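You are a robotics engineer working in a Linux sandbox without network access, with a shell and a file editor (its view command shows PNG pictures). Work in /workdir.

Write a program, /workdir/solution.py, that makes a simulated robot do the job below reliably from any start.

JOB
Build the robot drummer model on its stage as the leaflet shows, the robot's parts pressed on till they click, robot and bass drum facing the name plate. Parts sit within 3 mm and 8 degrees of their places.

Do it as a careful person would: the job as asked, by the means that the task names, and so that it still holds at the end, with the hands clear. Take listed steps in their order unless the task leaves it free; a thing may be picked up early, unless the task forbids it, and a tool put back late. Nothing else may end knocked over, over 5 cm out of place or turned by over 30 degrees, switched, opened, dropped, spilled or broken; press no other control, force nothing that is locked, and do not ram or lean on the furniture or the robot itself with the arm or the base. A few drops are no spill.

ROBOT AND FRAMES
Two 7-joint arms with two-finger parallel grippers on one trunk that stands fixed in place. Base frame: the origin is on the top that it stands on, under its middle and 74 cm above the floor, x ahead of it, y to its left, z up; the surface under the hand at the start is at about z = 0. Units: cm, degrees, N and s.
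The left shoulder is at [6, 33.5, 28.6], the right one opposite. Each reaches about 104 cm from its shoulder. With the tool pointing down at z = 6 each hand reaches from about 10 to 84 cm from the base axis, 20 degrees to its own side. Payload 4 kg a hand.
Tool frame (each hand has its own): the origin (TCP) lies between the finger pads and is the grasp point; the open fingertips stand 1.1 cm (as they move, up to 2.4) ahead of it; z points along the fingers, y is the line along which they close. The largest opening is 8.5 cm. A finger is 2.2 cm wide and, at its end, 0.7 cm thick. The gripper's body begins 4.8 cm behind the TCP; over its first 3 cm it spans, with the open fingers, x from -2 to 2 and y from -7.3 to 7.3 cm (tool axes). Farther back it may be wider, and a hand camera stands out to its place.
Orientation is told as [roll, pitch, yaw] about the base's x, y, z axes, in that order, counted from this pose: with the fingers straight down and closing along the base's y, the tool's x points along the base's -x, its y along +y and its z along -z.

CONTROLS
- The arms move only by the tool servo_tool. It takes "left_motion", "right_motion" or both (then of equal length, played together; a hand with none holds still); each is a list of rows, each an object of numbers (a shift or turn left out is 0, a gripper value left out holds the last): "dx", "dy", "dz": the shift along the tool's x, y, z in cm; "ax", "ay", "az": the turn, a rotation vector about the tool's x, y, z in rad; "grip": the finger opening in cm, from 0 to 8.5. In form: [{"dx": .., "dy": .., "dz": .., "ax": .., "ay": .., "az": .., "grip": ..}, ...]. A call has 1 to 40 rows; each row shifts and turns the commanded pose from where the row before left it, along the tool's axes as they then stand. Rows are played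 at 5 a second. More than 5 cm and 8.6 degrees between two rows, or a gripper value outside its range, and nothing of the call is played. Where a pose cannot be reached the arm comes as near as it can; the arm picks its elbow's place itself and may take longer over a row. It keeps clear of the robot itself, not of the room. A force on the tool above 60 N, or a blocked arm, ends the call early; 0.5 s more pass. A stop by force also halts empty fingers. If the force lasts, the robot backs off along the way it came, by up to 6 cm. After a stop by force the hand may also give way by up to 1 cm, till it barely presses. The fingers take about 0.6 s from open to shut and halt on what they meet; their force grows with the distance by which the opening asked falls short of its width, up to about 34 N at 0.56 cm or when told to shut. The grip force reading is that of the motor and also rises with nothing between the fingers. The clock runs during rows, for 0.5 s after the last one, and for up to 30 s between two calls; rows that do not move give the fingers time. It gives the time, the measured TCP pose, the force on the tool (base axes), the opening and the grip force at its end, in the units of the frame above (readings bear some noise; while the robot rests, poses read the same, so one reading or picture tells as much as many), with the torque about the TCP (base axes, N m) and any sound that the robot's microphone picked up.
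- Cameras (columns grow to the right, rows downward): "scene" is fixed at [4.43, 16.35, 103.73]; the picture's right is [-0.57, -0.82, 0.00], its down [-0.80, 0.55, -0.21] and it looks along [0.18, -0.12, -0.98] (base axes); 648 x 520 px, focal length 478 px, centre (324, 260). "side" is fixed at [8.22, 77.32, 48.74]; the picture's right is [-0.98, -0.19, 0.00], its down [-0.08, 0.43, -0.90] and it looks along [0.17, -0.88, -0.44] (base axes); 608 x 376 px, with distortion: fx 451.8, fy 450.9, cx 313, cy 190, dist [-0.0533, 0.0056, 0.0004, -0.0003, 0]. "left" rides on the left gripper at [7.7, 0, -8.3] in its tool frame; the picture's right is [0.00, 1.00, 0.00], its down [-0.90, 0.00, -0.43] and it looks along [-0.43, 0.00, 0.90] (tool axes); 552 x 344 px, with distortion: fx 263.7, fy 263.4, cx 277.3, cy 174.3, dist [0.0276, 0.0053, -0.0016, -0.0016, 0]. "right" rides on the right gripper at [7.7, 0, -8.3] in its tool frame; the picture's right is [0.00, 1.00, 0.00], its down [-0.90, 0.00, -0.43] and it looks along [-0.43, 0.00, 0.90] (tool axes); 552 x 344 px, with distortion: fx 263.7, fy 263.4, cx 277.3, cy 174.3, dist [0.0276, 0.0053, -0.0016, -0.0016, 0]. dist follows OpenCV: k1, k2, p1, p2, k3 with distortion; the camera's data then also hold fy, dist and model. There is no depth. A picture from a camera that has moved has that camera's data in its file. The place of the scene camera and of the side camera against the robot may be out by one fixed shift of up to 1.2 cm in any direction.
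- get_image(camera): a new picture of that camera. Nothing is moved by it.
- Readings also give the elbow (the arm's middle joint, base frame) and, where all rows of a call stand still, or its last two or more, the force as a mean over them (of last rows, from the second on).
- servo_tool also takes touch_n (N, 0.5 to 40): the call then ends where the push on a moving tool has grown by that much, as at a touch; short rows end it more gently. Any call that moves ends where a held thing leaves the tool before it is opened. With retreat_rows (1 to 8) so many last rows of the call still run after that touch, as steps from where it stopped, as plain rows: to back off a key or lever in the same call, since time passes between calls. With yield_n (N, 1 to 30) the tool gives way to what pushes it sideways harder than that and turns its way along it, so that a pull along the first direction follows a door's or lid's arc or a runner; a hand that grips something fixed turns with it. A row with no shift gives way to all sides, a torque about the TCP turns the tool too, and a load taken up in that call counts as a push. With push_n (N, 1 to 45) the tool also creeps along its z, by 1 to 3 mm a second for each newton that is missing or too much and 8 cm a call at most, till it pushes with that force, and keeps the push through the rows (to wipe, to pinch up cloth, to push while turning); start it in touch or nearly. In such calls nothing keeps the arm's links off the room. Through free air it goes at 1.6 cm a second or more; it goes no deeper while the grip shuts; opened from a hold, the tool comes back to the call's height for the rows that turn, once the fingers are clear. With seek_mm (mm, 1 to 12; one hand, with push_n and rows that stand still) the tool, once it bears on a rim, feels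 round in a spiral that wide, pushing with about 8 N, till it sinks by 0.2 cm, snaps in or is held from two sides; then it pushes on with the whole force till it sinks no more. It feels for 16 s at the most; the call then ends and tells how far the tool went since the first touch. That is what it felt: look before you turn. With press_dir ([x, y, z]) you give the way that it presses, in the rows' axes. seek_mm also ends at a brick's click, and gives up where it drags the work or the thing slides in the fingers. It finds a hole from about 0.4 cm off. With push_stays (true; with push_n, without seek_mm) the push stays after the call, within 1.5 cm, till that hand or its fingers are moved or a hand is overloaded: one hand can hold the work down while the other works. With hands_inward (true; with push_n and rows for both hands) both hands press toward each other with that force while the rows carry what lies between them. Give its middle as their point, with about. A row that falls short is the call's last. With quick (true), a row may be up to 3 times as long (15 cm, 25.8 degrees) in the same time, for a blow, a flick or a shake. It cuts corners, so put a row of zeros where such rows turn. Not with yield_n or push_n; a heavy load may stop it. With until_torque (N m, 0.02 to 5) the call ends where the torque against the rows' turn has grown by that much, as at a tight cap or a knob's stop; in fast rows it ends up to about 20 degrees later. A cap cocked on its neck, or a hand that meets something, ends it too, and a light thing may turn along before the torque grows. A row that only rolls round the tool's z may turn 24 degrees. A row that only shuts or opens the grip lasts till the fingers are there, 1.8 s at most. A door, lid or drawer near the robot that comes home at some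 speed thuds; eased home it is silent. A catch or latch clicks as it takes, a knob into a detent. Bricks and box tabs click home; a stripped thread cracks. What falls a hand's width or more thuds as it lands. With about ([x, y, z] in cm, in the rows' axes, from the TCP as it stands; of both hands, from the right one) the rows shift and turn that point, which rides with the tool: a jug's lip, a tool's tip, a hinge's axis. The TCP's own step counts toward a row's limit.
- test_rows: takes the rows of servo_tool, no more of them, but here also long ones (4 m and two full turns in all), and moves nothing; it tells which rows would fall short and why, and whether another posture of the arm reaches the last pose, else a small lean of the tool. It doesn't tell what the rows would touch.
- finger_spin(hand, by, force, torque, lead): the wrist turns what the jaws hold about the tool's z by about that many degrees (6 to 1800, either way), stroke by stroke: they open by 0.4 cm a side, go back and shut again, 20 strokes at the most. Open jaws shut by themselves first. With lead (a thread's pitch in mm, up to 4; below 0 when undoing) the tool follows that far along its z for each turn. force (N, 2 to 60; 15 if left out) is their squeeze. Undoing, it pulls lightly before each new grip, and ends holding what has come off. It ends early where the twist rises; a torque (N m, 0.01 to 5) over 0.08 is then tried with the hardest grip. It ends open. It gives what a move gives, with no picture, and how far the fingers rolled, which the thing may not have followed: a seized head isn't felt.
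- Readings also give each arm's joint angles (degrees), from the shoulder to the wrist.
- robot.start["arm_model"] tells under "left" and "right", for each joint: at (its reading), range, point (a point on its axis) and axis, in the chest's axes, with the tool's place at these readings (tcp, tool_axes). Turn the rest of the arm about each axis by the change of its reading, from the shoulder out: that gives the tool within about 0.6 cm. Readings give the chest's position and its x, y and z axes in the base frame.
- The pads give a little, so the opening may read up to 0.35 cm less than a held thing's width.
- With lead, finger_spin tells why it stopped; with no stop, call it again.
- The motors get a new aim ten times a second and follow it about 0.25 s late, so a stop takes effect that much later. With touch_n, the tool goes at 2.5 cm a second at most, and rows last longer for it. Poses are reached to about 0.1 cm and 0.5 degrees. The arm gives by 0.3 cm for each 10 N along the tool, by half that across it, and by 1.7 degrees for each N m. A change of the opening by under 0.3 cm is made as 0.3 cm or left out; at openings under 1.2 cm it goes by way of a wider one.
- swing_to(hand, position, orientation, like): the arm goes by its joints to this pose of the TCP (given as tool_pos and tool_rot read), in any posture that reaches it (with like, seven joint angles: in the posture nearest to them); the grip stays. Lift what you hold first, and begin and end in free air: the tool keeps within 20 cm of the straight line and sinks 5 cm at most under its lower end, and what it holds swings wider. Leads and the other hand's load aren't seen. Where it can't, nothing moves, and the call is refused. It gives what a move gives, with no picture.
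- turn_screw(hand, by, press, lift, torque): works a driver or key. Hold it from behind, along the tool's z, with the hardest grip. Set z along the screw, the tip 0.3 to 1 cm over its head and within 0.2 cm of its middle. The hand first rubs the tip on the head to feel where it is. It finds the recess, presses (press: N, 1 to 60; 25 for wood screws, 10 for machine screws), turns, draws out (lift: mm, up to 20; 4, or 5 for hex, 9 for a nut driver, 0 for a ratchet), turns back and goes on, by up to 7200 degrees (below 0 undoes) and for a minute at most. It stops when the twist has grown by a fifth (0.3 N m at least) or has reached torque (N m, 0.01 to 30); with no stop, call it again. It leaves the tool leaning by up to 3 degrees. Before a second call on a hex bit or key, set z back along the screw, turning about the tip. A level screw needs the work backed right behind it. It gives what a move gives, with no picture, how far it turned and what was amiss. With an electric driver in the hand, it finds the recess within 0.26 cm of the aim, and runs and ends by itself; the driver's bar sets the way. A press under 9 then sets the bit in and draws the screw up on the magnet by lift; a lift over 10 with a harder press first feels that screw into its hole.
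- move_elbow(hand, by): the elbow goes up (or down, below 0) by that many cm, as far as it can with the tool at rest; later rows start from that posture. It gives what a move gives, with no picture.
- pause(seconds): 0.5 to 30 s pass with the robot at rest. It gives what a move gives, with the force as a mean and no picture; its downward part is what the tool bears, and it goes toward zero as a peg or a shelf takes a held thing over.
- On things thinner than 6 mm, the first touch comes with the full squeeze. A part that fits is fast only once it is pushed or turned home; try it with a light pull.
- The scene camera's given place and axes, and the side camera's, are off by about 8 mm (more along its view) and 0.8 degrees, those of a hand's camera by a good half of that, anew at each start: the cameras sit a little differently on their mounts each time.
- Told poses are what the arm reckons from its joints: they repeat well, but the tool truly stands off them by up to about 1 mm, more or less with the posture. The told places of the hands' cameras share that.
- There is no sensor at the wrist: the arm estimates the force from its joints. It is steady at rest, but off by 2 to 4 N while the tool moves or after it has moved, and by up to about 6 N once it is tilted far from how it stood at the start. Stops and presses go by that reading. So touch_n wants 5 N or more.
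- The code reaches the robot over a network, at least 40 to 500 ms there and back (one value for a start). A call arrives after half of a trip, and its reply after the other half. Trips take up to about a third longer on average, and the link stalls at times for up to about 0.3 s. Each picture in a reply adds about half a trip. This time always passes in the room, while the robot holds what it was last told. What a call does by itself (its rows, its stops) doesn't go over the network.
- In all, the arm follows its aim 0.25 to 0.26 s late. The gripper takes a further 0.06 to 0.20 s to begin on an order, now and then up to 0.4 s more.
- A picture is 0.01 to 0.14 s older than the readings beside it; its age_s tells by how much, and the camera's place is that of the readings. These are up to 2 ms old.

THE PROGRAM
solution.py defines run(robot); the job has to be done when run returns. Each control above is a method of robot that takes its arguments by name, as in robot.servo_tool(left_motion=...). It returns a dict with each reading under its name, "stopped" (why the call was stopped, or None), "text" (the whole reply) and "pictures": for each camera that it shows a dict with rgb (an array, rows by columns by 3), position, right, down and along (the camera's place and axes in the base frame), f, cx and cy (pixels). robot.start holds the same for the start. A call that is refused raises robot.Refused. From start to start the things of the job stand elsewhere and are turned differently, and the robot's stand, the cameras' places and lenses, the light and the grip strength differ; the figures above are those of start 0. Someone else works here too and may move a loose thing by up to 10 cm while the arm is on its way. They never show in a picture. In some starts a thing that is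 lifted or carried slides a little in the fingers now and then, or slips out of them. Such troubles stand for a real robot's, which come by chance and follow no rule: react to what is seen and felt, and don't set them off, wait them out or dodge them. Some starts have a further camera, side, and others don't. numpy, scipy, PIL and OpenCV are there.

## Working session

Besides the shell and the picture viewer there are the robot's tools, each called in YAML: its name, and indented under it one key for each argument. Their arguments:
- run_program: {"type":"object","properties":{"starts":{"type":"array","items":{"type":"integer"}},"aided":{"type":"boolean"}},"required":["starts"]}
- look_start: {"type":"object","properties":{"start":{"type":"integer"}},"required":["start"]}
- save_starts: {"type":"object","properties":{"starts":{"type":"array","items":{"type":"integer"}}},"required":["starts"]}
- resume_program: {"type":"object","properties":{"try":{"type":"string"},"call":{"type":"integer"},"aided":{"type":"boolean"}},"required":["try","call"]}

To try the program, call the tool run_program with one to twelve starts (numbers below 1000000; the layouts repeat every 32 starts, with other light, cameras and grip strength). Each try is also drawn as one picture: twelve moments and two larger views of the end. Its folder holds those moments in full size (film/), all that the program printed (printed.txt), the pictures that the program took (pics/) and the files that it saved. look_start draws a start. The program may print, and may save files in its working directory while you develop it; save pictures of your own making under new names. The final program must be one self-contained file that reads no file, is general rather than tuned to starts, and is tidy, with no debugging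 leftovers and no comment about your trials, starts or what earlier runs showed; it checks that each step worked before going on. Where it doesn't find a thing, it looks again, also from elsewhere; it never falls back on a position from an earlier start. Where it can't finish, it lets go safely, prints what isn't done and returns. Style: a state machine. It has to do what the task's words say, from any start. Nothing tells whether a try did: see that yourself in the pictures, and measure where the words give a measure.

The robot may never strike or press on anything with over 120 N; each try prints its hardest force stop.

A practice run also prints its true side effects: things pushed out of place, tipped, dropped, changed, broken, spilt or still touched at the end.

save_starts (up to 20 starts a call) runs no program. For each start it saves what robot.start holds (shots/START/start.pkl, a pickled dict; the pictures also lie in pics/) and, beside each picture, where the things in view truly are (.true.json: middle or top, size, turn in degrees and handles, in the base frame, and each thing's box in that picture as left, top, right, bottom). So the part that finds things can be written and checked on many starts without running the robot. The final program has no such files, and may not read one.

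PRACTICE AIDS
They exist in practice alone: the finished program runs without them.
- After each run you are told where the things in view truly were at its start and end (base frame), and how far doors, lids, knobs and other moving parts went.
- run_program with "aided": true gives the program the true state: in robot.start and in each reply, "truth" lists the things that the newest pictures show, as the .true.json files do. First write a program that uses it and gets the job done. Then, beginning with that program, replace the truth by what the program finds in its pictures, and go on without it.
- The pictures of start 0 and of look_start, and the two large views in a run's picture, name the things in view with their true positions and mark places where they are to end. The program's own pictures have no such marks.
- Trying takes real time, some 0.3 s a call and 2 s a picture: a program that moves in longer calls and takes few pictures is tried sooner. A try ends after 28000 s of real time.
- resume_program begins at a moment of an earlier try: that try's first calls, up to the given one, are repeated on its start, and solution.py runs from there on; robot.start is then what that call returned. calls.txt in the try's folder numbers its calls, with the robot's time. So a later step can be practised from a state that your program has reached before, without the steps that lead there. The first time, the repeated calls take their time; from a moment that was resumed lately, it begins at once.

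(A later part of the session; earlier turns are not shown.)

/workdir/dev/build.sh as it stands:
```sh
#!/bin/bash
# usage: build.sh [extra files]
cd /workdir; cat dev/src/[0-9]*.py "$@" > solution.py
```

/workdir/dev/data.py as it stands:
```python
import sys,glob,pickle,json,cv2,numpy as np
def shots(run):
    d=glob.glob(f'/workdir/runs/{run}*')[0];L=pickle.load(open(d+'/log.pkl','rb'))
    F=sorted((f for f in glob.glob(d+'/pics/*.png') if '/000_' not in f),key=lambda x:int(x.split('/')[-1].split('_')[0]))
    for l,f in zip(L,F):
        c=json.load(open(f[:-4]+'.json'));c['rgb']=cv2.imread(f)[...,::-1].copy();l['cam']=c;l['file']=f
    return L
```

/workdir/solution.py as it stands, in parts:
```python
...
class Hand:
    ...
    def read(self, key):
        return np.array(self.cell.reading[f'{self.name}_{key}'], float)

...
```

```bash
cd /workdir; cat dev/src/70_builder.py; cat dev/log.py dev/rec.py dev/dv.py dev/ed.py
```

```text
# -------------------------------------------------------------------------------------- state machine

State = enum.Enum('State', 'SURVEY CHOOSE FIND PICK CARRY PASS_ON LINE_UP SEAT PRESS CHECK SET_DOWN RECOVER REVIEW FINISH')

HOVER = PEG + 0.35  # the height of a part over its seat while it is lined up
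TOUCH, SETTLING, CLICKING = 6, 8, 28  # forces
MOST_TRIES = 7


class Builder:
    """Builds the model. Each state is a method that returns the next state; a setback leads to RECOVER."""

    def __init__(self, robot):
        self.cell = Cell(robot)
        self.scene = Scene(self.cell)
        self.planner = Planner(self.cell)
        self.part = self.hand = None
        self.passes = self.misses = self.surveys = self.reviews = self.setbacks = 0

    def run(self):
        state = State.SURVEY
        while state:
            try:
                state = getattr(self, state.name.lower())()
            except (Setback, self.cell.robot.Refused) as trouble:
                print(f'{state.name}, {self.part.name if self.part else "stage"}: {trouble}')
                self.setbacks += 1
                if self.part:
                    self.part.tries += 1
                state = State.RECOVER if self.setbacks < 60 else State.FINISH

    def survey(self):
        """Looks over the whole table and finds everything that is not yet in its place."""
        scene = self.scene
        self.surveys += 1
        if self.surveys == 1:
            for hand in self.cell.hands:
                hand.servo(glide(hand.aim, shift(x=min(34 - hand.aim[0, 3], 0), z=2) @ hand.aim))
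        pictures = scene.tour()
        if scene.board.pose is None:
            scene.find_room(pictures)
        elif not scene.measure([], pictures)[0]:
            scene.find_stage(scene.sights(pictures, [scene.stage]))
        scene.find_parts([part for part in scene.parts if not part.seated], pictures)
        return State.CHOOSE

    def choose(self):
        """Takes the first part in the leaflet's order that is still to do and has something to stand on."""
        if self.scene.board.pose is None:
            return State.SURVEY if self.surveys < 3 else State.FINISH
        self.part = next((part for part in self.scene.parts if not part.done and part.tries < MOST_TRIES
                          and (part.parent is self.scene.stage or part.parent.done)), None)
        if self.part is None:
            return State.REVIEW
        return State.CHECK if self.part.seated else State.FIND

    def find(self):
        """Makes sure where the part lies and which way round."""
        part = self.part
        for twin in self.scene.parts:
            if twin.kind is part.kind and not twin.seated and twin.pose is not None and (part.pose is None or part.tries % 2):
                part.trade(twin)
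        if part.pose is not None and (part.certain or self.scene.inspect(part)):
            return State.PICK
        part.tries += 2
        return State.SURVEY if self.surveys < 6 else State.CHOOSE

    def pick(self):
        part = self.part
        for hand, grasp, width in self.planner.picks(part):
            if self.cell.try_to_go(hand, part.pose @ grasp @ BACK, width + SPARE):
                break
        else:
            raise Setback('there is no way to grip it')
        self.hand, self.passes, self.misses, part.certain = hand, 0, 0, False
        if not self.scene.refine(part, hand.picture()):
            raise Setback('it is not where it was')
        self.close_on(hand, part.pose, grasp, width)
        hand.slide(LIFT @ hand.aim, step=0.8)
        return State.CARRY

    def close_on(self, hand, frame, grasp, width):
        """Feels its way to the grasp, shuts the fingers and checks that they hold something of the right width."""
        tool = frame @ grasp
        hand.slide(tool @ shift(z=-2.5), touch_n=TOUCH + 2)
        if hand.slide(tool, step=0.35, touch_n=TOUCH + 1):
            if length(hand.tool[:3, 3] - tool[:3, 3]) > 0.45:
                raise Setback('the fingers met something on the way')
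            hand.slide(hand.aim @ shift(z=-0.15))
        hand.grip(0)
        if abs(hand.width - width) > 0.45:
            hand.grip(width + SPARE)
            raise Setback('the fingers did not close on it')
        self.width = hand.width
        hand.take(self.part, frame)

    def check_load(self, picture):
        if not self.scene.locate_load(self.hand, picture):
            raise Setback('it is not to be seen in the fingers')

    def carry(self):
        """Takes the part to its seat, if the grasp allows."""
        hand = self.hand
        self.check_load(hand.picture())
        if self.part.tries >= MOST_TRIES:
            return State.SET_DOWN
        if any(self.cell.try_to_go(hand, LIFT @ tool) for tool in self.planner.seats(hand)):
            return State.LINE_UP
        return State.PASS_ON if self.passes < 2 else State.SET_DOWN

    def pass_on(self):
        """Hands the part over to the other hand."""
        part, giver, taker = self.part, self.hand, self.hand.other
        self.passes += 1
        at_seat = self.planner.table(taker, part, part.seat).min(0)
        for _, tool, grasp, width in self.planner.meetings(giver, part, giver.hold, giver.width, at_seat):
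            if self.cell.try_to_go(giver, tool) and self.cell.try_to_go(taker, part.pose @ grasp @ BACK, width + SPARE):
                break
        else:
            return State.SET_DOWN
        pictures = [giver.picture(), taker.picture()]
        self.check_load(pictures[0])
        part.pictures = []
        if not self.scene.refine(part, pictures[1]):
            raise Setback('the other hand does not see it')
        self.close_on(taker, part.pose, grasp, width)
        self.hand = taker
        self.let_go(giver)
        return State.CARRY

    def let_go(self, hand):
        hand.load = None
        hand.grip(hand.width + SPARE)
        hand.slide(hand.aim @ BACK, step=1.2)

    def line_up(self):
        """Holds the socket just over the peg, judged from pictures that show the part and its parent together."""
        part, hand, scene = self.part, self.hand, self.scene
        things = [part] + [part.parent] * (part.parent is not scene.stage)
        for _ in range(4):
            goal = part.seat @ inverse(hand.hold)
            hand.slide(shift(z=HOVER + 0.6) @ goal, touch_n=TOUCH + 2)
            hand.slide(shift(z=HOVER) @ goal, step=0.3, still=2, touch_n=TOUCH + 2)
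            pictures = [hand.picture()]
            self.check_load(pictures[0])
            if self.misses:
                pictures += filter(None, [scene.side_view(hand)])
            if not all(scene.measure(things, pictures)):
                raise Setback('its seat is not where it was')
            hand.take(part, part.pose)
            sideways, height, degrees = part.misfit
            if sideways < 0.12 and height > PEG and degrees < 2.5:
                return State.SEAT
        raise Setback('it does not hold still over its peg')

    def seat(self):
        """Lowers the part onto its peg by touch, pushes it home and lets go."""
        part, hand = self.part, self.hand
        nudge = turn(Z, 137 * self.misses) @ shift(x=0.06 * np.sqrt(max(self.misses - 1, 0)) * 1.5)
        goal = pose(nudge[:3, 3] - 0.3 * Z) @ part.seat @ inverse(part.pose) @ hand.aim
        self.cell.sounds = ''
        hand.slide(shift(z=HOVER + 0.2) @ goal, still=1)
        hand.slide(goal, step=0.12, touch_n=TOUCH)
        if part.misfit[1] < 0.5:
            self.check_load(hand.picture())
        if part.misfit[1] > 0.5 or part.misfit[2] > 9:
            hand.slide(shift(z=HOVER + 0.6 - part.misfit[1]) @ hand.aim, step=0.5)
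            self.misses += 1
            if self.misses % 5 == 0:
                raise Setback('it does not go onto its peg')
            return State.LINE_UP
        lever = length(carry(inverse(hand.hold), fingertip_reach(hand.width) * 0.7 * Z[None])[0, :2])
        hand.push(CLICKING if part.kind.crown and lever < 1.3 else SETTLING)
        part.pose, part.seated, part.clicked = part.seat, True, 'snap' in self.cell.sounds
        self.let_go(hand)
        return State.CHECK

    def check(self):
        """Looks whether the part sits in its place."""
        part, scene = self.part, self.scene
        things = [part] + [part.parent] * (part.parent is not scene.stage)
        pictures = [self.hand.picture()]
        if not (all(scene.measure(things, pictures)) and part.in_place):
            part.pose = part.seat
            pictures = scene.round_stage(40, 24)
            if not scene.measure([], pictures)[0]:
                scene.find_stage(scene.sights(pictures, [scene.stage]))
            if not (scene.measure(things, pictures)[1] and part.in_place):
                scene.unseat(part)
                raise Setback('it does not sit in its place')
        if part.kind.crown and not part.clicked:
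            return State.PRESS
        part.done = True
        return State.CHOOSE

    def press(self):
        """Presses one of the robot's parts home with the shut fingertips."""
        part = self.part
        for hand, tool in self.planner.presses(part):
            if self.cell.try_to_go(hand, LIFT @ tool, 0):
                break
        else:
            raise Setback('there is no way to press it')
        self.hand, self.cell.sounds = hand, ''
        hand.slide(shift(z=0.4) @ tool, touch_n=TOUCH + 2)
        hand.slide(shift(z=-0.9) @ tool, step=0.15, touch_n=TOUCH)
        hand.push(CLICKING + 3 * part.tries)
        part.clicked = 'snap' in self.cell.sounds
        hand.slide(LIFT @ tool)
        hand.grip(4)
        if not part.clicked:
            raise Setback('it did not click')
        return State.CHECK

    def set_down(self):
        """Puts the part on a free spot of the board, to take it anew."""
        hand = self.hand
        self.part.tries += 1
        for tool in self.planner.rests(hand):
            if self.cell.try_to_go(hand, LIFT @ tool):
                hand.slide(tool, touch_n=TOUCH + 2)
                hand.slide(shift(z=-1.2) @ tool, step=0.2, touch_n=TOUCH)
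                self.let_go(hand)
                return State.CHOOSE
        raise Setback('there is no place to put it down')

    def recover(self):
        """Draws the hands back, and finds out whether the part is still held and the stage still in its place."""
        scene = self.scene
        for hand in self.cell.hands:
            if hand.load and hand.width < self.width - 0.6 and not scene.locate_load(hand, hand.picture()):
                hand.load.pose = shift(z=2 - hand.load.centre[2]) @ hand.load.pose
                hand.load = None
            self.cell.withdraw(hand)
        if scene.board.pose is not None and not scene.measure([], [hand.picture() for hand in self.cell.hands])[0]:
            pictures = scene.round_stage(55, 28)
            if not scene.measure([], pictures)[0]:
                scene.find_stage(scene.sights(pictures, [scene.stage]))
        return State.CARRY if self.hand and self.hand.load else State.CHOOSE

    def review(self):
        """Looks the whole model over; what has come out of place is done again."""
        scene, done = self.scene, [part for part in self.scene.parts if part.done]
        self.reviews += 1
        seen = scene.measure(done, scene.round_stage(35, 24))
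        doubtful = [part for part, there in zip(done, seen[1:]) if not (there and part.in_place)]
        for part in doubtful:
            part.done = False
        return State.CHOOSE if doubtful and self.reviews < 4 else State.FINISH

    def finish(self):
        """Takes the hands clear and tells what is not done."""
        for hand in self.cell.hands:
            with contextlib.suppress(Setback, self.cell.robot.Refused):
                if hand.load:
                    hand.slide(shift(z=-hand.load.centre[2]) @ hand.aim, step=0.7, touch_n=TOUCH + 2)
                    self.let_go(hand)
                self.cell.withdraw(hand)
                self.cell.try_to_go(hand, pose((36, 26 * hand.side, 26), TOOL_DOWN), OPEN)
        missing = [part.name for part in self.scene.parts if not part.done]
        print('Not done: ' + ', '.join(missing) if missing else 'The drummer is built.')


def run(robot):
    Builder(robot).run()


# ---- dev only: logging
def _logged():
    import os
    f=open('log.txt','w');np.set_printoptions(precision=2,suppress=True,linewidth=200);st={}
    def log(*a): print('%4.0f #%d'%(st['b'].cell.reading['clock'],getattr(st['b'].cell.robot,'n',0)),*a,file=f,flush=True)
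    def wrap(cls,name,before=None,after=None):
        old=getattr(cls,name)
        def new(self,*a,**k):
            if cls is Builder: st['b']=self
            c=before(self,*a,**k) if before else None
            try: r=old(self,*a,**k)
            except Setback as e:
                if cls is Builder: log('  !!',e)
                raise
            if after: after(self,r,c,*a,**k)
            return r
        setattr(cls,name,new)
    def mo(T): v=to_motion(T);return np.r_[v[:3],np.degrees(v[3:])]
    for s in State:
        n=s.name.lower()
        wrap(Builder,n,lambda b,n=n: n=='choose' or log(n.upper(),b.part.name if b.part else '',b.hand.name if b.hand else ''))
    wrap(Builder,'close_on',None,lambda b,r,c,hand,frame,grasp,width: log('   grip',hand.name,'at',frame[:3,3],'g',grasp[:3,3],grasp[:3,2],'w %.2f/%.2f'%(hand.width,width),'tilt %.0f'%angle(hand.tool[:3,2],-Z)))
    wrap(Scene,'locate_load',lambda s,h,p:h.hold,lambda s,r,c,h,p: log('   load',r,'%.2f'%st['share'],mo(pose(c[:3,3]*0,c[:3,:3])@inverse(c)@h.hold@pose(rotation=c[:3,:3].T))))
    wrap(Scene,'refine',lambda s,p,q:p.pose,lambda s,r,c,p,q: log('   refine',r,'%.2f'%st['share'],mo(inverse(c)@p.pose)))
    wrap(Scene,'measure',lambda s,P,Q:(s.stage.pose,st.update(sh=[])),lambda s,r,c,P,Q: log('   measure',len(Q),np.array(st['sh']),'stage',mo(inverse(c[0])@s.stage.pose)[[0,1,5]],*[mo(inverse(p.seat)@p.pose) for p in P]))
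    wrap(Scene,'confirm',None,lambda s,r,c,p,*a: log('   confirm',p.name,r,'%.2f'%st['share'],p.certain,mo(p.pose) if p.pose is not None else None) if st['b'].part else None)
    wrap(Scene,'find_parts',None,lambda s,r,c,P,Q: log('   found',[(p.name,p.pose is not None) for p in P if p.pose is None or not p.certain]))
    wrap(Hand,'push',lambda h,F:h.tool,lambda h,r,c,F: log('   push',F,h.tool[:3,3]-c[:3,3],h.cell.sounds,h.read('contact_force')))
    wrap(Hand,'servo',None,lambda h,r,c,*a,**k: r and log('   stop',h.name,r[:70],h.tool[:3,3],h.read('contact_force'),'h %.2f'%h.load.misfit[1] if h.load else ''))
    wrap(Cell,'try_to_go',None,lambda s,r,c,h,e,*a: r or log('   no way',h.name,e[:3,3],e[:3,2]))
    old=share
    def sh(*a): v=old(*a);st['share']=v;st.setdefault('sh',[]).append(v);return v
    globals()['share']=sh
    return log


def run(robot):
    log=_logged();b=Builder(robot if hasattr(robot,'R') else Recorder(robot))
    b.run()
    log('END',b.setbacks,time.process_time())
    print('clock %.0f setbacks %d'%(b.cell.reading['clock'],b.setbacks))


# ---- dev only: records the robot's replies for offline replay
import pickle, time
class Recorder:
    def __init__(s, robot):
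        s.robot=robot; s.start=robot.start; s.Refused=robot.Refused; s.f=open('replies.pkl','wb'); s.dump('start',{},robot.start,True); s.n=0
    def dump(s,name,k,r,keep):
        if isinstance(r,dict):
            r=dict(r);r['pictures']={c:{**p,'rgb':cv2.imencode('.png',np.uint8(p['rgb']))[1]} for c,p in (r.get('pictures') or {}).items() if keep}
        pickle.dump((name,k,r),s.f);s.f.flush()
    def __getattr__(s,name):
        def call(**k):
            s.n+=1
            try: r=getattr(s.robot,name)(**k)
            except s.Refused as e: s.dump(name,k,str(e),False);raise
            s.dump(name,k,r,name=='get_image');return r
        return call
import sys,time; sys.path[:0]=['/workdir','/workdir/dev']
import glob,re,types,pickle
import numpy as np,cv2
np.set_printoptions(precision=2,suppress=True,linewidth=170)
S=types.ModuleType('S');exec(compile(''.join(open(f).read() for f in sorted(glob.glob('/workdir/dev/src/[0-9]*.py'))),'/workdir/tmp/lib.py','exec'),S.__dict__)
open('/workdir/tmp/lib.py','w').write(''.join(open(f).read() for f in sorted(glob.glob('/workdir/dev/src/[0-9]*.py'))))
from data import shots
from mont import mont
from truth import truth
class H:
    def __init__(s,n): s.name=n;s.mount=np.eye(4)
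def pics(run):
    hands={n:H(n) for n in ('left','right')};L=shots(run)
    for l in L:
        l['pic']=S.Picture(hands[l['hand']],l['cam'],[(S.gripper(l['widths'][n]),l['tools'][n]) for n in hands])
    return L,hands
COL=[(0,255,0),(0,128,255),(255,255,0),(255,0,255),(0,0,255),(0,255,255),(255,255,255),(0,255,0),(0,100,255),(255,0,255)]
def draw(pic,placed,centre=None,size=110,scale=4,solids=(),rot=True):
    cam=pic.camera
    if centre is None: centre=pic.project(S.carry(placed[0][1],placed[0][0].centre[None]))[0][0]
    M=np.array([[scale,0,scale*(size/2-centre[0])],[0,scale,scale*(size/2-centre[1])]],float)
    im=cv2.warpAffine((255*(pic.rgb[...,::-1]/255.)**.8).astype(np.uint8),M,(int(size*scale),int(size*scale)),flags=cv2.INTER_CUBIC)
    for i,(sh,fr) in enumerate(placed):
        P,N,a,b=S.outline(pic,cam,sh,fr,[*solids,*pic.screens,*placed[:i],*placed[i+1:]])
        if not len(P): continue
        uv=pic.project(P)[0]@M[:,:2].T+M[:,2]
        for q,c in zip(uv,sh.colours[a]): cv2.circle(im,(int(q[0]*16),int(q[1]*16)),16,COL[c],-1,cv2.LINE_AA,4)
    return cv2.rotate(im,cv2.ROTATE_180) if rot else im
def calibrate(L,hands,T0,shape,reaches=(14,10,7,5,3,2,2)):
    g=S.Guess(T0,(1,1,.01),(.02,.02,3));m={h:S.Guess(S.EYE,.6,.6) for h in hands.values()}
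    P=[l['pic'] for l in L]
    f,c=S.settle([(shape,g,S.EYE)],P,[],reaches,m)
    for h in m: h.mount=h.mount@m[h].pose
    return g.pose,f
def mo(T):
    v=S.to_motion(T);return np.r_[v[:3],np.degrees(v[3:])]

def oldpics(run,hands):
    import json
    out=[]
    for f in sorted(glob.glob(f'/workdir/runs/{run}*/pics/*.png')):
        n=f[:-4].split('_')[-1]
        if n not in hands or '/000_' in f: continue
        c=json.load(open(f[:-4]+'.json'));c['rgb']=cv2.imread(f)[...,::-1].copy()
        cam=S.pose((7.7,0,-8.3),S.axes((-.4304,0,.9026),(0,1,0)))
        out.append(dict(pic=S.Picture(hands[n],c,[(S.gripper(8.5),S.camera_pose(c)@S.inverse(cam))]),file=f,n=f.split('/')[-1][:3]))
    return out
def true_pose(t,shape):
    return S.pose(t['centre'])@S.turn(S.Z,t['yaw'])@S.pose(-shape.centre*(1,1,0)-(0,0,t['size'][2]/2))
def fitdims(src,call,groups,rounds=(4,3,2,2,2),sig=.15,fixed=()):
    """groups: (pictures, Guess, solids). src: function source."""
    lits=[];
    for li,line in enumerate(src.split('\n')):
        for m in re.finditer(r'(?<![\w.])\d+\.\d+',line): lits.append((li,m.start(),m.end(),float(m.group())))
    keys=sorted({(l[0],l[3]) for l in lits if l[3] not in fixed and '#fix' not in src.split('\n')[l[0]]});x0=np.array([k[1] for k in keys]);x=x0.copy()
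    def text(x,fmt='%.5f'):
        L=src.split('\n')
        for li,a,b,v in lits[::-1]:
            if (li,v) in keys: L[li]=L[li][:a]+fmt%x[keys.index((li,v))]+L[li][b:]
        return '\n'.join(L)
    def build(x):
        ns=dict(S.__dict__);exec(text(x),ns);return eval(call,ns)
    for reach in rounds:
        sh=build(x);D=[(build(x+d),build(x-d)) for d in np.eye(len(x))*.004]
        n=len(x)+6*len(groups);A=[];b=[];W=[]
        for gi,(P,g,sol) in enumerate(groups):
            S.settle([(sh,g,S.EYE)],P,sol,(reach+1,reach))
            for p in P:
                cam=p.camera;pts,nor,own,out=S.outline(p,cam,sh,g.pose,[*sol,*p.screens])
                if not len(pts): continue
                flat=(nor@cam[:3,:3])[:,:2];o,w=S.find_edges(p,p.project(pts)[0],S.unit(flat),sh.colours[own],out,reach)
                pull=nor*(p.focal/((pts-cam[:3,3])@cam[:3,2])/S.length(flat))[:,None]@g.pose[:3,:3];loc=S.carry(S.inverse(g.pose),pts)
                J=np.zeros((len(pts),n));J[:,len(x)+6*gi:len(x)+6*gi+6]=np.c_[pull,np.cross(loc,pull)]
                for k in np.unique(own):
                    m=own==k;V=sh.pieces[k].points;dn=S.length(loc[m][:,None]-V);sup=pull[m]@V.T;sup=(sup-sup.max(1,keepdims=True))/S.length(pull[m])[:,None]
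                    ww=np.exp(sup/.01)/(dn+.02);ww/=ww.sum(1,keepdims=True)
                    for j,(a,c) in enumerate(D):
                        dV=(a.pieces[k].points-c.pieces[k].points)/.008
                        if np.abs(dV).max()>1e-3: J[m,j]=((ww@dV)*pull[m]).sum(1)
                A.append(J);b.append(o);W.append(w)
        A=np.vstack(A);b=np.concatenate(b);W=np.concatenate(W)
        fi=np.r_[np.full(len(x),sig),np.concatenate([g.spread for _,g,_ in groups])]**-2.;c0=np.r_[x-x0,np.concatenate([S.to_motion(g.change) for _,g,_ in groups])];st=np.zeros(n)
        for sc in (reach,reach/2,reach/3,reach/3):
            wt=A.T*W/(1+((b-A@st)/sc)**2);Hs=wt@A+np.diag(fi);st=np.linalg.solve(Hs,wt@b-fi*c0)
        x=x+st[:len(x)]
        for gi,(_,g,_) in enumerate(groups): g.change=g.change@S.from_motion(st[len(x)+6*gi:][:6])
    print(text(x,'%.2f'),'\n  med res %.2f'%np.median(np.abs(b)))
    return build(x)
def source(name,f='/workdir/dev/src/21_parts.py'):
    s=open(f).read();a=s.index(f'def {name}(');return s[a:s.index('\n\n\n',a)]
_R={}
def run13(n):
    if n not in _R:
        L,h=pics(f'013_start{n}');M=pickle.load(open('/workdir/tmp/mounts.pkl','rb'))[f'013_start{n}']
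        for k in h: h[k].mount=M[k]
        _R[n]=(L,h)
    return _R[n]
def part_groups(n,name,idx,held,shape,yaw_fix=0,round_=False):
    """on-table group and held group"""
    L,h=run13(n)
    def tp(l,near=None):
        ts=[t for t in l['truth'] if t['name']==name]
        if not ts: return None
        cam=l['pic'].camera
        t=min(ts,key=lambda t:S.angle(S.unit(np.array(t['centre'])-cam[:3,3]),cam[:3,2]))
        return S.pose(t['centre'])@S.turn(S.Z,t['yaw']+yaw_fix)@S.pose(-shape.centre*(1,1,0)-(0,0,t['size'][2]/2)),t
    G=[]
    T,t=tp(L[idx[0]]);G.append(([L[i]['pic'] for i in idx],S.Guess(T,(.3,.3,.15),(.5,.5,.1 if round_ else 5)),[]))
    if held:
        T,t2=tp(L[held[0]]) or tp(L[held[1]]);G.append(([L[i]['pic'] for i in held],S.Guess(T,(.3,.3,.2),(3,3,.1 if round_ else 5)),[]))
    return G
def show(G,shape,out='/workdir/tmp/a.png',size=110,scale=3.4,cols=4):
    mont([draw(p,[(shape,g.pose)],size=size,scale=scale*1.,rot=False) for P,g,_ in G for p in P],out,cols)
def wire(pic,placed,scale=1.5,gamma=.6):
    im=cv2.resize(pic.rgb[...,::-1].copy(),None,fx=scale,fy=scale,interpolation=cv2.INTER_CUBIC)
    im=(255*(im/255.)**gamma).astype(np.uint8)
    for sh,fr in placed:
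      for p in sh.pieces:
        P=S.carry(fr,p.points);loc=(P-pic.camera[:3,3])@pic.camera[:3,2]
        if loc.min()<2: continue
        uv=pic.project(P)[0]*scale
        cv2.polylines(im,[cv2.convexHull(np.int32(uv))],True,(0,255,0),1,cv2.LINE_AA)
    return im
def replies(run):
    d=glob.glob(f'/workdir/runs/{run}')[0];out=[]
    with open(d+'/replies.pkl','rb') as f:
        while True:
            try: out.append(pickle.load(f))
            except EOFError: break
    return out
def decode(r):
    if isinstance(r,dict):
        r=dict(r);r['pictures']={c:{**p,'rgb':cv2.imdecode(p['rgb'],1)} for c,p in r['pictures'].items()}
    return r
class Replay:
    class Refused(Exception): pass
    class End(BaseException): pass
    def __init__(s,run,stop=None,start=0):
        s.R=replies(run);s.start=decode(s.R[0][2]);s.i=start;s.stop=stop or len(s.R)
    def __getattr__(s,name):
        def call(**k):
            s.i+=1
            if s.i>=min(s.stop,len(s.R)): raise s.End()
            n,_,r=s.R[s.i]
            if n!=name: raise s.End(f'diverged at {s.i}: {n} vs {name}')
            if isinstance(r,str): raise s.Refused(r)
            return decode(r)
        return call
def all_pictures(run,upto=None):
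    """cell and the pictures of a run, without replaying the program"""
    rp=Replay(run);cell=S.Cell(rp);P=[]
    for i,(n,k,r) in enumerate(rp.R):
        if n=='get_image':
            rp.i=i-1;p=[h for h in cell.hands if h.name==k['camera']][0].picture();p.n=i;p.truth=r.get('truth');p.clock=cell.reading['clock'];P.append(p)
            if upto and len(P)>=upto: break
        elif isinstance(r,dict): cell.reading=r
    return cell,P
CLS=np.array([(60,140,60),(60,100,150),(255,120,0),(0,0,255),(0,230,255),(220,255,255),(150,150,150),(30,30,30)],np.uint8)
def classmap(p): return CLS[p.classes.argmax(-1)]
NAMES={'legs':'seated robot legs','torso':'robot torso','right arm':'robot arm','left arm':'robot arm','head':'robot head','snare drum':'model snare drum','floor tom':'model floor tom','bass drum':'model bass drum','large tom':'large model tom','small tom':'small model tom',"large cymbal's stand":'model cymbal stand',"small cymbal's stand":'model cymbal stand','large cymbal':'large model cymbal','small cymbal':'small model cymbal'}
def room(n):
    cell,P=all_pictures(f'015_start{n}');sc=S.Scene(cell);st,bo,le,m=pickle.load(open('/workdir/tmp/rooms.pkl','rb'))[n]
    sc.stage.pose,sc.leaflet.pose,sc.unseen.pose=st,le,None;sc.board.pose=sc.furniture.pose=sc.rack.pose=bo
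    for h,k in zip(cell.hands,m): h.mount=k
    return cell,sc,P
def versus(part,T,tr):
    c=S.carry(T,part.shape.centre[None])[0];ts=[t for t in tr if t['name']==NAMES[part.name]]
    if not ts: return 'no truth',False
    t=min(ts,key=lambda t:S.length(c-t['centre']));d=S.length(c-t['centre']);tilt=S.angle(T[:3,2],S.Z);yaw=np.degrees(np.arctan2(T[1,0],T[0,0]))
    dy=0 if part.kind.is_round else (yaw-t['yaw']+180)%360-180
    return 'd %.2f tilt %3.0f/%3.0f dyaw %4.0f'%(d,tilt,t['tilt'],dy),d<.7 and abs(tilt-t['tilt'])<12 and (abs(dy)<12 or t['tilt']>40)
def staged(n,k):
    cell,sc,P=room(n)
    for p,T in zip(sc.parts,pickle.load(open(f'/workdir/tmp/parts{n}.pkl','rb'))): p.pose=T
    for p in sc.parts[:k]: p.pose=p.seat;p.seated=True
    return cell,sc,S.Planner(cell),sc.parts[k]
def why(cell,hand,part,frame,top=8):
    G,W,C=part.kind.grasps;T=(frame@part.kind.spins[:,None]@G).reshape(-1,4,4);W=np.tile(W,len(part.kind.spins))
    tilt=S.angle(T[:,:3,2],-S.Z);lee=np.min([hand.leeway(f) for f in (T,T@S.BACK,S.LIFT@T)],0);ok=(tilt<72)&(lee>4);print(hand.name,'tilt ok',(tilt<72).sum(),'reach ok',ok.sum())
    idx=np.flatnonzero(ok);things=[t for t in cell.things if t.pose is not None and t is not part];R=np.full((len(things),len(idx)),9.)
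    for i,t in enumerate(things):
        for w in np.unique(W[idx]):
            m=W[idx]==w;t0=T[idx[m]]
            for f,sp in ((t0,0),(t0,S.SPARE),(t0@S.shift(z=-2.5),S.SPARE),(t0@S.BACK,S.SPARE),(S.LIFT@t0,0)):
                R[i,m]=np.minimum(R[i,m],cell.clearance(hand,f,w+sp,skip=[o for o in cell.things if o is not t]))
    for j in np.argsort(-R.min(0))[:top]: print('   g',idx[j]%len(G),'w',W[idx[j]],'tilt %d lee %d'%(tilt[idx[j]],lee[idx[j]]),[(things[i].name,round(float(R[i,j]),2)) for i in np.argsort(R[:,j])[:2]])
import re,glob
def F(k): return glob.glob(f'/workdir/dev/src/{k}_*.py')[0]
def sub(k,a,b):
    p=F(k);s=open(p).read();assert s.count(a)>=1,(p,a);open(p,'w').write(s.replace(a,b))
def cut(k,a,b,new):
    """replace from the text a up to (not including) the text b; b=None: to the end"""
    p=F(k);s=open(p).read();i=s.index(a);j=len(s) if b is None else s.index(b,i+1);open(p,'w').write(s[:i]+new+s[j:])
def add(k,new): open(F(k),'a').write(new)
```

```bash
cd /workdir; dev/build.sh dev/rec.py dev/log.py; python3 -c "import ast;ast.parse(open('solution.py').read())"
```

```text
(no output)
```

run_program:
  starts: [3,0]

```text
start 3: the program crashed; ended at 0 s after 0 calls; force stops 0; side effects: none; picture: runs/018_start3/film.png
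truly, at the start (base frame, cm): model stage middle [39.1, 2.9, 2.2], turned 96.0 degrees; model bass drum middle [42.8, 22.5, 5.3], turned -90.0 degrees; small model tom middle [21.9, 23.7, 2.3], turned -81.0 degrees; large model tom middle [21.4, 35.7, 2.7], turned 9.0 degrees; model floor tom middle [43.3, 35.0, 3.5], turned -90.0 degrees; model snare drum middle [33.3, 28.5, 3.4], turned -90.0 degrees; model cymbal stand middle [33.3, 19.5, 6.3], turned -90.0 degrees; large model cymbal middle [9.9, 21.2, 0.8], turned 16.0 degrees; model cymbal stand middle [45.3, -14.5, 6.3], turned -90.0 degrees; small model cymbal middle [19.1, 0.2, 1.7], turned -156.0 degrees; seated robot legs middle [43.4, -30.5, 3.7], turned -90.0 degrees; robot torso middle [43.8, -22.0, 3.6], turned -90.0 degrees; robot arm middle [30.2, -39.2, 1.5], turned -73.0 degrees; robot arm middle [28.2, -24.0, 2.4], turned -90.0 degrees; robot head middle [21.5, -18.9, 2.2], turned -169.0 degrees; drummer leaflet middle [62.3, 0.4, 13.3], turned -91.0 degrees
truly, at the end (base frame, cm): model stage middle [39.1, 2.9, 2.2], turned 96.0 degrees; model bass drum middle [42.8, 22.5, 5.3], turned -90.0 degrees; small model tom middle [21.9, 23.7, 2.3], turned -81.0 degrees; large model tom middle [21.4, 35.7, 2.7], turned 9.0 degrees; model floor tom middle [43.3, 35.0, 3.5], turned -90.0 degrees; model snare drum middle [33.3, 28.5, 3.4], turned -90.0 degrees; model cymbal stand middle [33.3, 19.5, 6.3], turned -90.0 degrees; large model cymbal middle [9.9, 21.2, 0.8], turned 16.0 degrees; model cymbal stand middle [45.3, -14.5, 6.3], turned -90.0 degrees; small model cymbal middle [19.1, 0.2, 1.7], turned -156.0 degrees; seated robot legs middle [43.4, -30.5, 3.7], turned -90.0 degrees; robot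 torso middle [43.8, -22.0, 3.6], turned -90.0 degrees; robot arm middle [30.2, -39.2, 1.5], turned -73.0 degrees; robot arm middle [28.2, -24.0, 2.4], turned -90.0 degrees; robot head middle [21.5, -18.9, 2.2], turned -169.0 degrees; drummer leaflet middle [62.3, 0.4, 13.3], turned -91.0 degrees
Traceback (most recent call last):
  File "solution.py", line 1854, in run
    b.run()
    ~~~~~^^
  File "solution.py", line 1554, in run
    state = getattr(self, state.name.lower())()
  File "solution.py", line 1825, in new
    c=before(self,*a,**k) if before else None
      ~~~~~~^^^^^^^^^^^^^
  File "solution.py", line 1836, in <lambda>
    wrap(Builder,n,lambda b,n=n: n=='choose' or log(n.upper(),b.part.name if b.part else '',b.hand.name if b.hand else ''))
                                                ~~~^^^^^^^^^^^^^^^^^^^^^^^^^^^^^^^^^^^^^^^^^^^^^^^^^^^^^^^^^^^^^^^^^^^^^^^
  File "solution.py", line 1820, in log
    def log(*a): print('%4.0f #%d'%(st['b'].cell.reading['clock'],getattr(st['b'].cell.robot,'n',0)),*a,file=f,flush=True)
                       ~~~~~~~~~~~^~~~~~~~~~~~~~~~~~~~~~~~~~~~~~~~~~~~~~~~~~~~~~~~~~~~~~~~~~~~~~~~~~
TypeError: %d format: a real number is required, not function

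start 0: the program crashed; ended at 0 s after 0 calls; force stops 0; side effects: none; picture: runs/018_start0/film.png
truly, at the start (base frame, cm): model stage middle [37.3, -2.5, 2.2], turned -90.0 degrees; model bass drum middle [42.8, 17.5, 5.3], turned -90.0 degrees; small model tom middle [12.6, 13.4, 1.4], turned -132.0 degrees; large model tom middle [20.7, 31.2, 2.7], turned 92.0 degrees; model floor tom middle [43.3, 30.0, 3.5], turned -90.0 degrees; model snare drum middle [22.8, 4.4, 3.4], turned 53.0 degrees; model cymbal stand middle [33.8, 13.3, 6.3], turned -145.0 degrees; large model cymbal middle [14.0, 21.6, 0.8], turned -173.0 degrees; model cymbal stand middle [45.3, -19.5, 6.3], turned -90.0 degrees; small model cymbal middle [14.8, -8.3, 0.8], turned -178.0 degrees; seated robot legs middle [43.3, -35.5, 3.7], turned -90.0 degrees; robot torso middle [43.8, -27.0, 3.6], turned -90.0 degrees; robot arm middle [14.2, -23.6, 0.6], turned 169.0 degrees; robot arm middle [24.1, -32.3, 1.5], turned -119.0 degrees; robot head middle [27.4, -43.3, 1.6], turned -170.0 degrees; drummer leaflet middle [63.4, -4.2, 13.3], turned -91.0 degrees
truly, at the end (base frame, cm): model stage middle [37.3, -2.5, 2.2], turned -90.0 degrees; model bass drum middle [42.8, 17.5, 5.3], turned -90.0 degrees; small model tom middle [12.6, 13.4, 1.4], turned -132.0 degrees; large model tom middle [20.7, 31.2, 2.7], turned 92.0 degrees; model floor tom middle [43.3, 30.0, 3.5], turned -90.0 degrees; model snare drum middle [22.8, 4.4, 3.4], turned 53.0 degrees; model cymbal stand middle [33.8, 13.3, 6.3], turned -145.0 degrees; large model cymbal middle [14.0, 21.6, 0.8], turned -173.0 degrees; model cymbal stand middle [45.3, -19.5, 6.3], turned -90.0 degrees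; small model cymbal middle [14.8, -8.3, 0.8], turned -178.0 degrees; seated robot legs middle [43.3, -35.5, 3.7], turned -90.0 degrees; robot torso middle [43.8, -27.0, 3.6], turned -90.0 degrees; robot arm middle [14.2, -23.6, 0.6], turned 169.0 degrees; robot arm middle [24.1, -32.3, 1.5], turned -119.0 degrees; robot head middle [27.4, -43.3, 1.6], turned -170.0 degrees; drummer leaflet middle [63.4, -4.2, 13.3], turned -91.0 degrees
Traceback (most recent call last):
  File "solution.py", line 1854, in run
    b.run()
    ~~~~~^^
  File "solution.py", line 1554, in run
    state = getattr(self, state.name.lower())()
  File "solution.py", line 1825, in new
    c=before(self,*a,**k) if before else None
      ~~~~~~^^^^^^^^^^^^^
  File "solution.py", line 1836, in <lambda>
    wrap(Builder,n,lambda b,n=n: n=='choose' or log(n.upper(),b.part.name if b.part else '',b.hand.name if b.hand else ''))
                                                ~~~^^^^^^^^^^^^^^^^^^^^^^^^^^^^^^^^^^^^^^^^^^^^^^^^^^^^^^^^^^^^^^^^^^^^^^^
  File "solution.py", line 1820, in log
    def log(*a): print('%4.0f #%d'%(st['b'].cell.reading['clock'],getattr(st['b'].cell.robot,'n',0)),*a,file=f,flush=True)
                       ~~~~~~~~~~~^~~~~~~~~~~~~~~~~~~~~~~~~~~~~~~~~~~~~~~~~~~~~~~~~~~~~~~~~~~~~~~~~~
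TypeError: %d format: a real number is required, not function
```

run_program:
  starts: [3,0]

```text
start 3: the program ran to its end; ended at 1188 s after 861 calls; force stops 0; side effects: none; picture: runs/019_start3/film.png
truly, at the start (base frame, cm): model stage middle [39.1, 2.9, 2.2], turned 96.0 degrees; model bass drum middle [42.8, 22.5, 5.3], turned -90.0 degrees; small model tom middle [21.9, 23.7, 2.3], turned -81.0 degrees; large model tom middle [21.4, 35.7, 2.7], turned 9.0 degrees; model floor tom middle [43.3, 35.0, 3.5], turned -90.0 degrees; model snare drum middle [33.3, 28.5, 3.4], turned -90.0 degrees; model cymbal stand middle [33.3, 19.5, 6.3], turned -90.0 degrees; large model cymbal middle [9.9, 21.2, 0.8], turned 16.0 degrees; model cymbal stand middle [45.3, -14.5, 6.3], turned -90.0 degrees; small model cymbal middle [19.1, 0.2, 1.7], turned -156.0 degrees; seated robot legs middle [43.4, -30.5, 3.7], turned -90.0 degrees; robot torso middle [43.8, -22.0, 3.6], turned -90.0 degrees; robot arm middle [30.2, -39.2, 1.5], turned -73.0 degrees; robot arm middle [28.2, -24.0, 2.4], turned -90.0 degrees; robot head middle [21.5, -18.9, 2.2], turned -169.0 degrees; drummer leaflet middle [62.3, 0.4, 13.3], turned -91.0 degrees
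truly, at the end (base frame, cm): model stage middle [39.1, 2.9, 2.2], turned 96.0 degrees; model bass drum middle [44.2, 3.5, 6.9], turned 99.0 degrees; small model tom middle [43.8, 6.0, 11.7], turned -161.0 degrees; large model tom middle [44.6, 0.9, 12.1], turned 11.0 degrees; model floor tom middle [37.0, -4.0, 5.1], turned 150.0 degrees; model snare drum middle [35.5, 9.2, 5.0], turned 179.0 degrees; model cymbal stand middle [32.6, 20.2, 6.3], turned -125.0 degrees; large model cymbal middle [9.9, 21.2, 0.8], turned 16.0 degrees; model cymbal stand middle [43.1, 13.2, 7.9], turned -110.0 degrees; small model cymbal middle [43.1, 13.2, 13.1], turned -97.0 degrees; seated robot legs middle [34.7, 2.4, 5.3], turned 97.0 degrees; robot torso middle [33.3, 2.2, 9.8], turned 97.0 degrees; robot arm middle [35.5, 5.7, 11.0], turned 97.0 degrees; robot arm middle [36.2, -0.7, 11.0], turned 97.0 degrees; robot head middle [29.9, -15.5, 2.2], turned 67.0 degrees; green project board middle [34.3, 2.5, 0.5], turned -90.0 degrees
truly, parts that move: seventh cooler louvre turns from 0 (shut) to 35 (open) degrees: 0 at the start, 0 to 0 on the way, 0 at the end
SEAT, head: it does not go onto its peg
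SEAT, head: it does not go onto its peg
SEAT, head: it does not go onto its peg
SEAT, head: it does not go onto its peg
SEAT, head: it does not go onto its peg
SEAT, head: it does not go onto its peg
SEAT, head: it does not go onto its peg
LINE_UP, snare drum: it does not hold still over its peg
SEAT, snare drum: it does not go onto its peg
SEAT, snare drum: it does not go onto its peg
LINE_UP, large cymbal's stand: its seat is not where it was
LINE_UP, large cymbal's stand: its seat is not where it was
LINE_UP, large cymbal's stand: its seat is not where it was
LINE_UP, large cymbal's stand: its seat is not where it was
LINE_UP, large cymbal's stand: its seat is not where it was
LINE_UP, large cymbal's stand: its seat is not where it was
LINE_UP, large cymbal's stand: its seat is not where it was
Not done: head, large cymbal's stand, large cymbal
clock 1188 setbacks 17

start 0: the program ran to its end; ended at 1849 s after 1274 calls; force stops 0; side effects: none; picture: runs/019_start0/film.png
truly, at the start (base frame, cm): model stage middle [37.3, -2.5, 2.2], turned -90.0 degrees; model bass drum middle [42.8, 17.5, 5.3], turned -90.0 degrees; small model tom middle [12.6, 13.4, 1.4], turned -132.0 degrees; large model tom middle [20.7, 31.2, 2.7], turned 92.0 degrees; model floor tom middle [43.3, 30.0, 3.5], turned -90.0 degrees; model snare drum middle [22.8, 4.4, 3.4], turned 53.0 degrees; model cymbal stand middle [33.8, 13.3, 6.3], turned -145.0 degrees; large model cymbal middle [14.0, 21.6, 0.8], turned -173.0 degrees; model cymbal stand middle [45.3, -19.5, 6.3], turned -90.0 degrees; small model cymbal middle [14.8, -8.3, 0.8], turned -178.0 degrees; seated robot legs middle [43.3, -35.5, 3.7], turned -90.0 degrees; robot torso middle [43.8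, -27.0, 3.6], turned -90.0 degrees; robot arm middle [14.2, -23.6, 0.6], turned 169.0 degrees; robot arm middle [24.1, -32.3, 1.5], turned -119.0 degrees; robot head middle [27.4, -43.3, 1.6], turned -170.0 degrees; drummer leaflet middle [63.4, -4.2, 13.3], turned -91.0 degrees
truly, at the end (base frame, cm): model stage middle [37.4, -2.5, 2.2], turned -90.0 degrees; model bass drum middle [32.2, -2.5, 6.9], turned -89.0 degrees; small model tom middle [32.2, -5.1, 11.7], turned 127.0 degrees; large model tom middle [32.2, 0.1, 12.1], turned 137.0 degrees; model floor tom middle [40.2, 4.1, 5.1], turned 149.0 degrees; model snare drum middle [24.1, -1.1, 3.4], turned 32.0 degrees; model cymbal stand middle [32.2, -12.3, 7.9], turned 151.0 degrees; large model cymbal middle [14.0, 21.6, 0.8], turned -173.0 degrees; model cymbal stand middle [42.8, -24.8, 2.0], turned -8.0 degrees; small model cymbal middle [37.8, -19.0, 1.7], turned 167.0 degrees; seated robot legs middle [41.7, -2.5, 5.3], turned -90.0 degrees; robot torso middle [43.2, -2.5, 9.8], turned -91.0 degrees; robot arm middle [40.6, 0.7, 11.0], turned -91.0 degrees; robot arm middle [40.5, -5.7, 11.0], turned -91.0 degrees; robot head middle [25.4, 16.1, 2.2], turned -54.0 degrees; green project board middle [34.3, -2.5, 0.5], turned -90.0 degrees
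truly, parts that move: cooler swing button slides from 0 (shut) to 1 (open) mm: -0 at the start, -0 to -0 on the way, -0 at the end
o be seen in the fingers
CARRY, large cymbal's stand: it is not to be seen in the fingers
CARRY, large cymbal's stand: it is not to be seen in the fingers
CARRY, large cymbal's stand: it is not to be seen in the fingers
CARRY, large cymbal's stand: it is not to be seen in the fingers
CARRY, large cymbal's stand: it is not to be seen in the fingers
CARRY, large cymbal's stand: it is not to be seen in the fingers
CARRY, large cymbal's stand: it is not to be seen in the fingers
CARRY, large cymbal's stand: it is not to be seen in the fingers
CARRY, large cymbal's stand: it is not to be seen in the fingers
CARRY, large cymbal's stand: it is not to be seen in the fingers
CARRY, large cymbal's stand: it is not to be seen in the fingers
CARRY, large cymbal's stand: it is not to be seen in the fingers
CARRY, large cymbal's stand: it is not to be seen in the fingers
CARRY, large cymbal's stand: it is not to be seen in the fingers
CARRY, large cymbal's stand: it is not to be seen in the fingers
CARRY, large cymbal's stand: it is not to be seen in the fingers
CARRY, large cymbal's stand: it is not to be seen in the fingers
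CARRY, large cymbal's stand: it is not to be seen in the fingers
CARRY, large cymbal's stand: it is not to be seen in the fingers
CARRY, large cymbal's stand: it is not to be seen in the fingers
CARRY, large cymbal's stand: it is not to be seen in the fingers
CARRY, large cymbal's stand: it is not to be seen in the fingers
CARRY, large cymbal's stand: it is not to be seen in the fingers
CARRY, large cymbal's stand: it is not to be seen in the fingers
CARRY, large cymbal's stand: it is not to be seen in the fingers
CARRY, large cymbal's stand: it is not to be seen in the fingers
CARRY, large cymbal's stand: it is not to be seen in the fingers
CARRY, large cymbal's stand: it is not to be seen in the fingers
CARRY, large cymbal's stand: it is not to be seen in the fingers
CARRY, large cymbal's stand: it is not to be seen in the fingers
CARRY, large cymbal's stand: it is not to be seen in the fingers
CARRY, large cymbal's stand: it is not to be seen in the fingers
LINE_UP, small cymbal: it does not hold still over its peg
LINE_UP, small cymbal: it does not hold still over its peg
LINE_UP, small cymbal: it does not hold still over its peg
LINE_UP, small cymbal: it does not hold still over its peg
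LINE_UP, small cymbal: it does not hold still over its peg
Not done: head, snare drum, large cymbal's stand, large cymbal, small cymbal
clock 1849 setbacks 60
```

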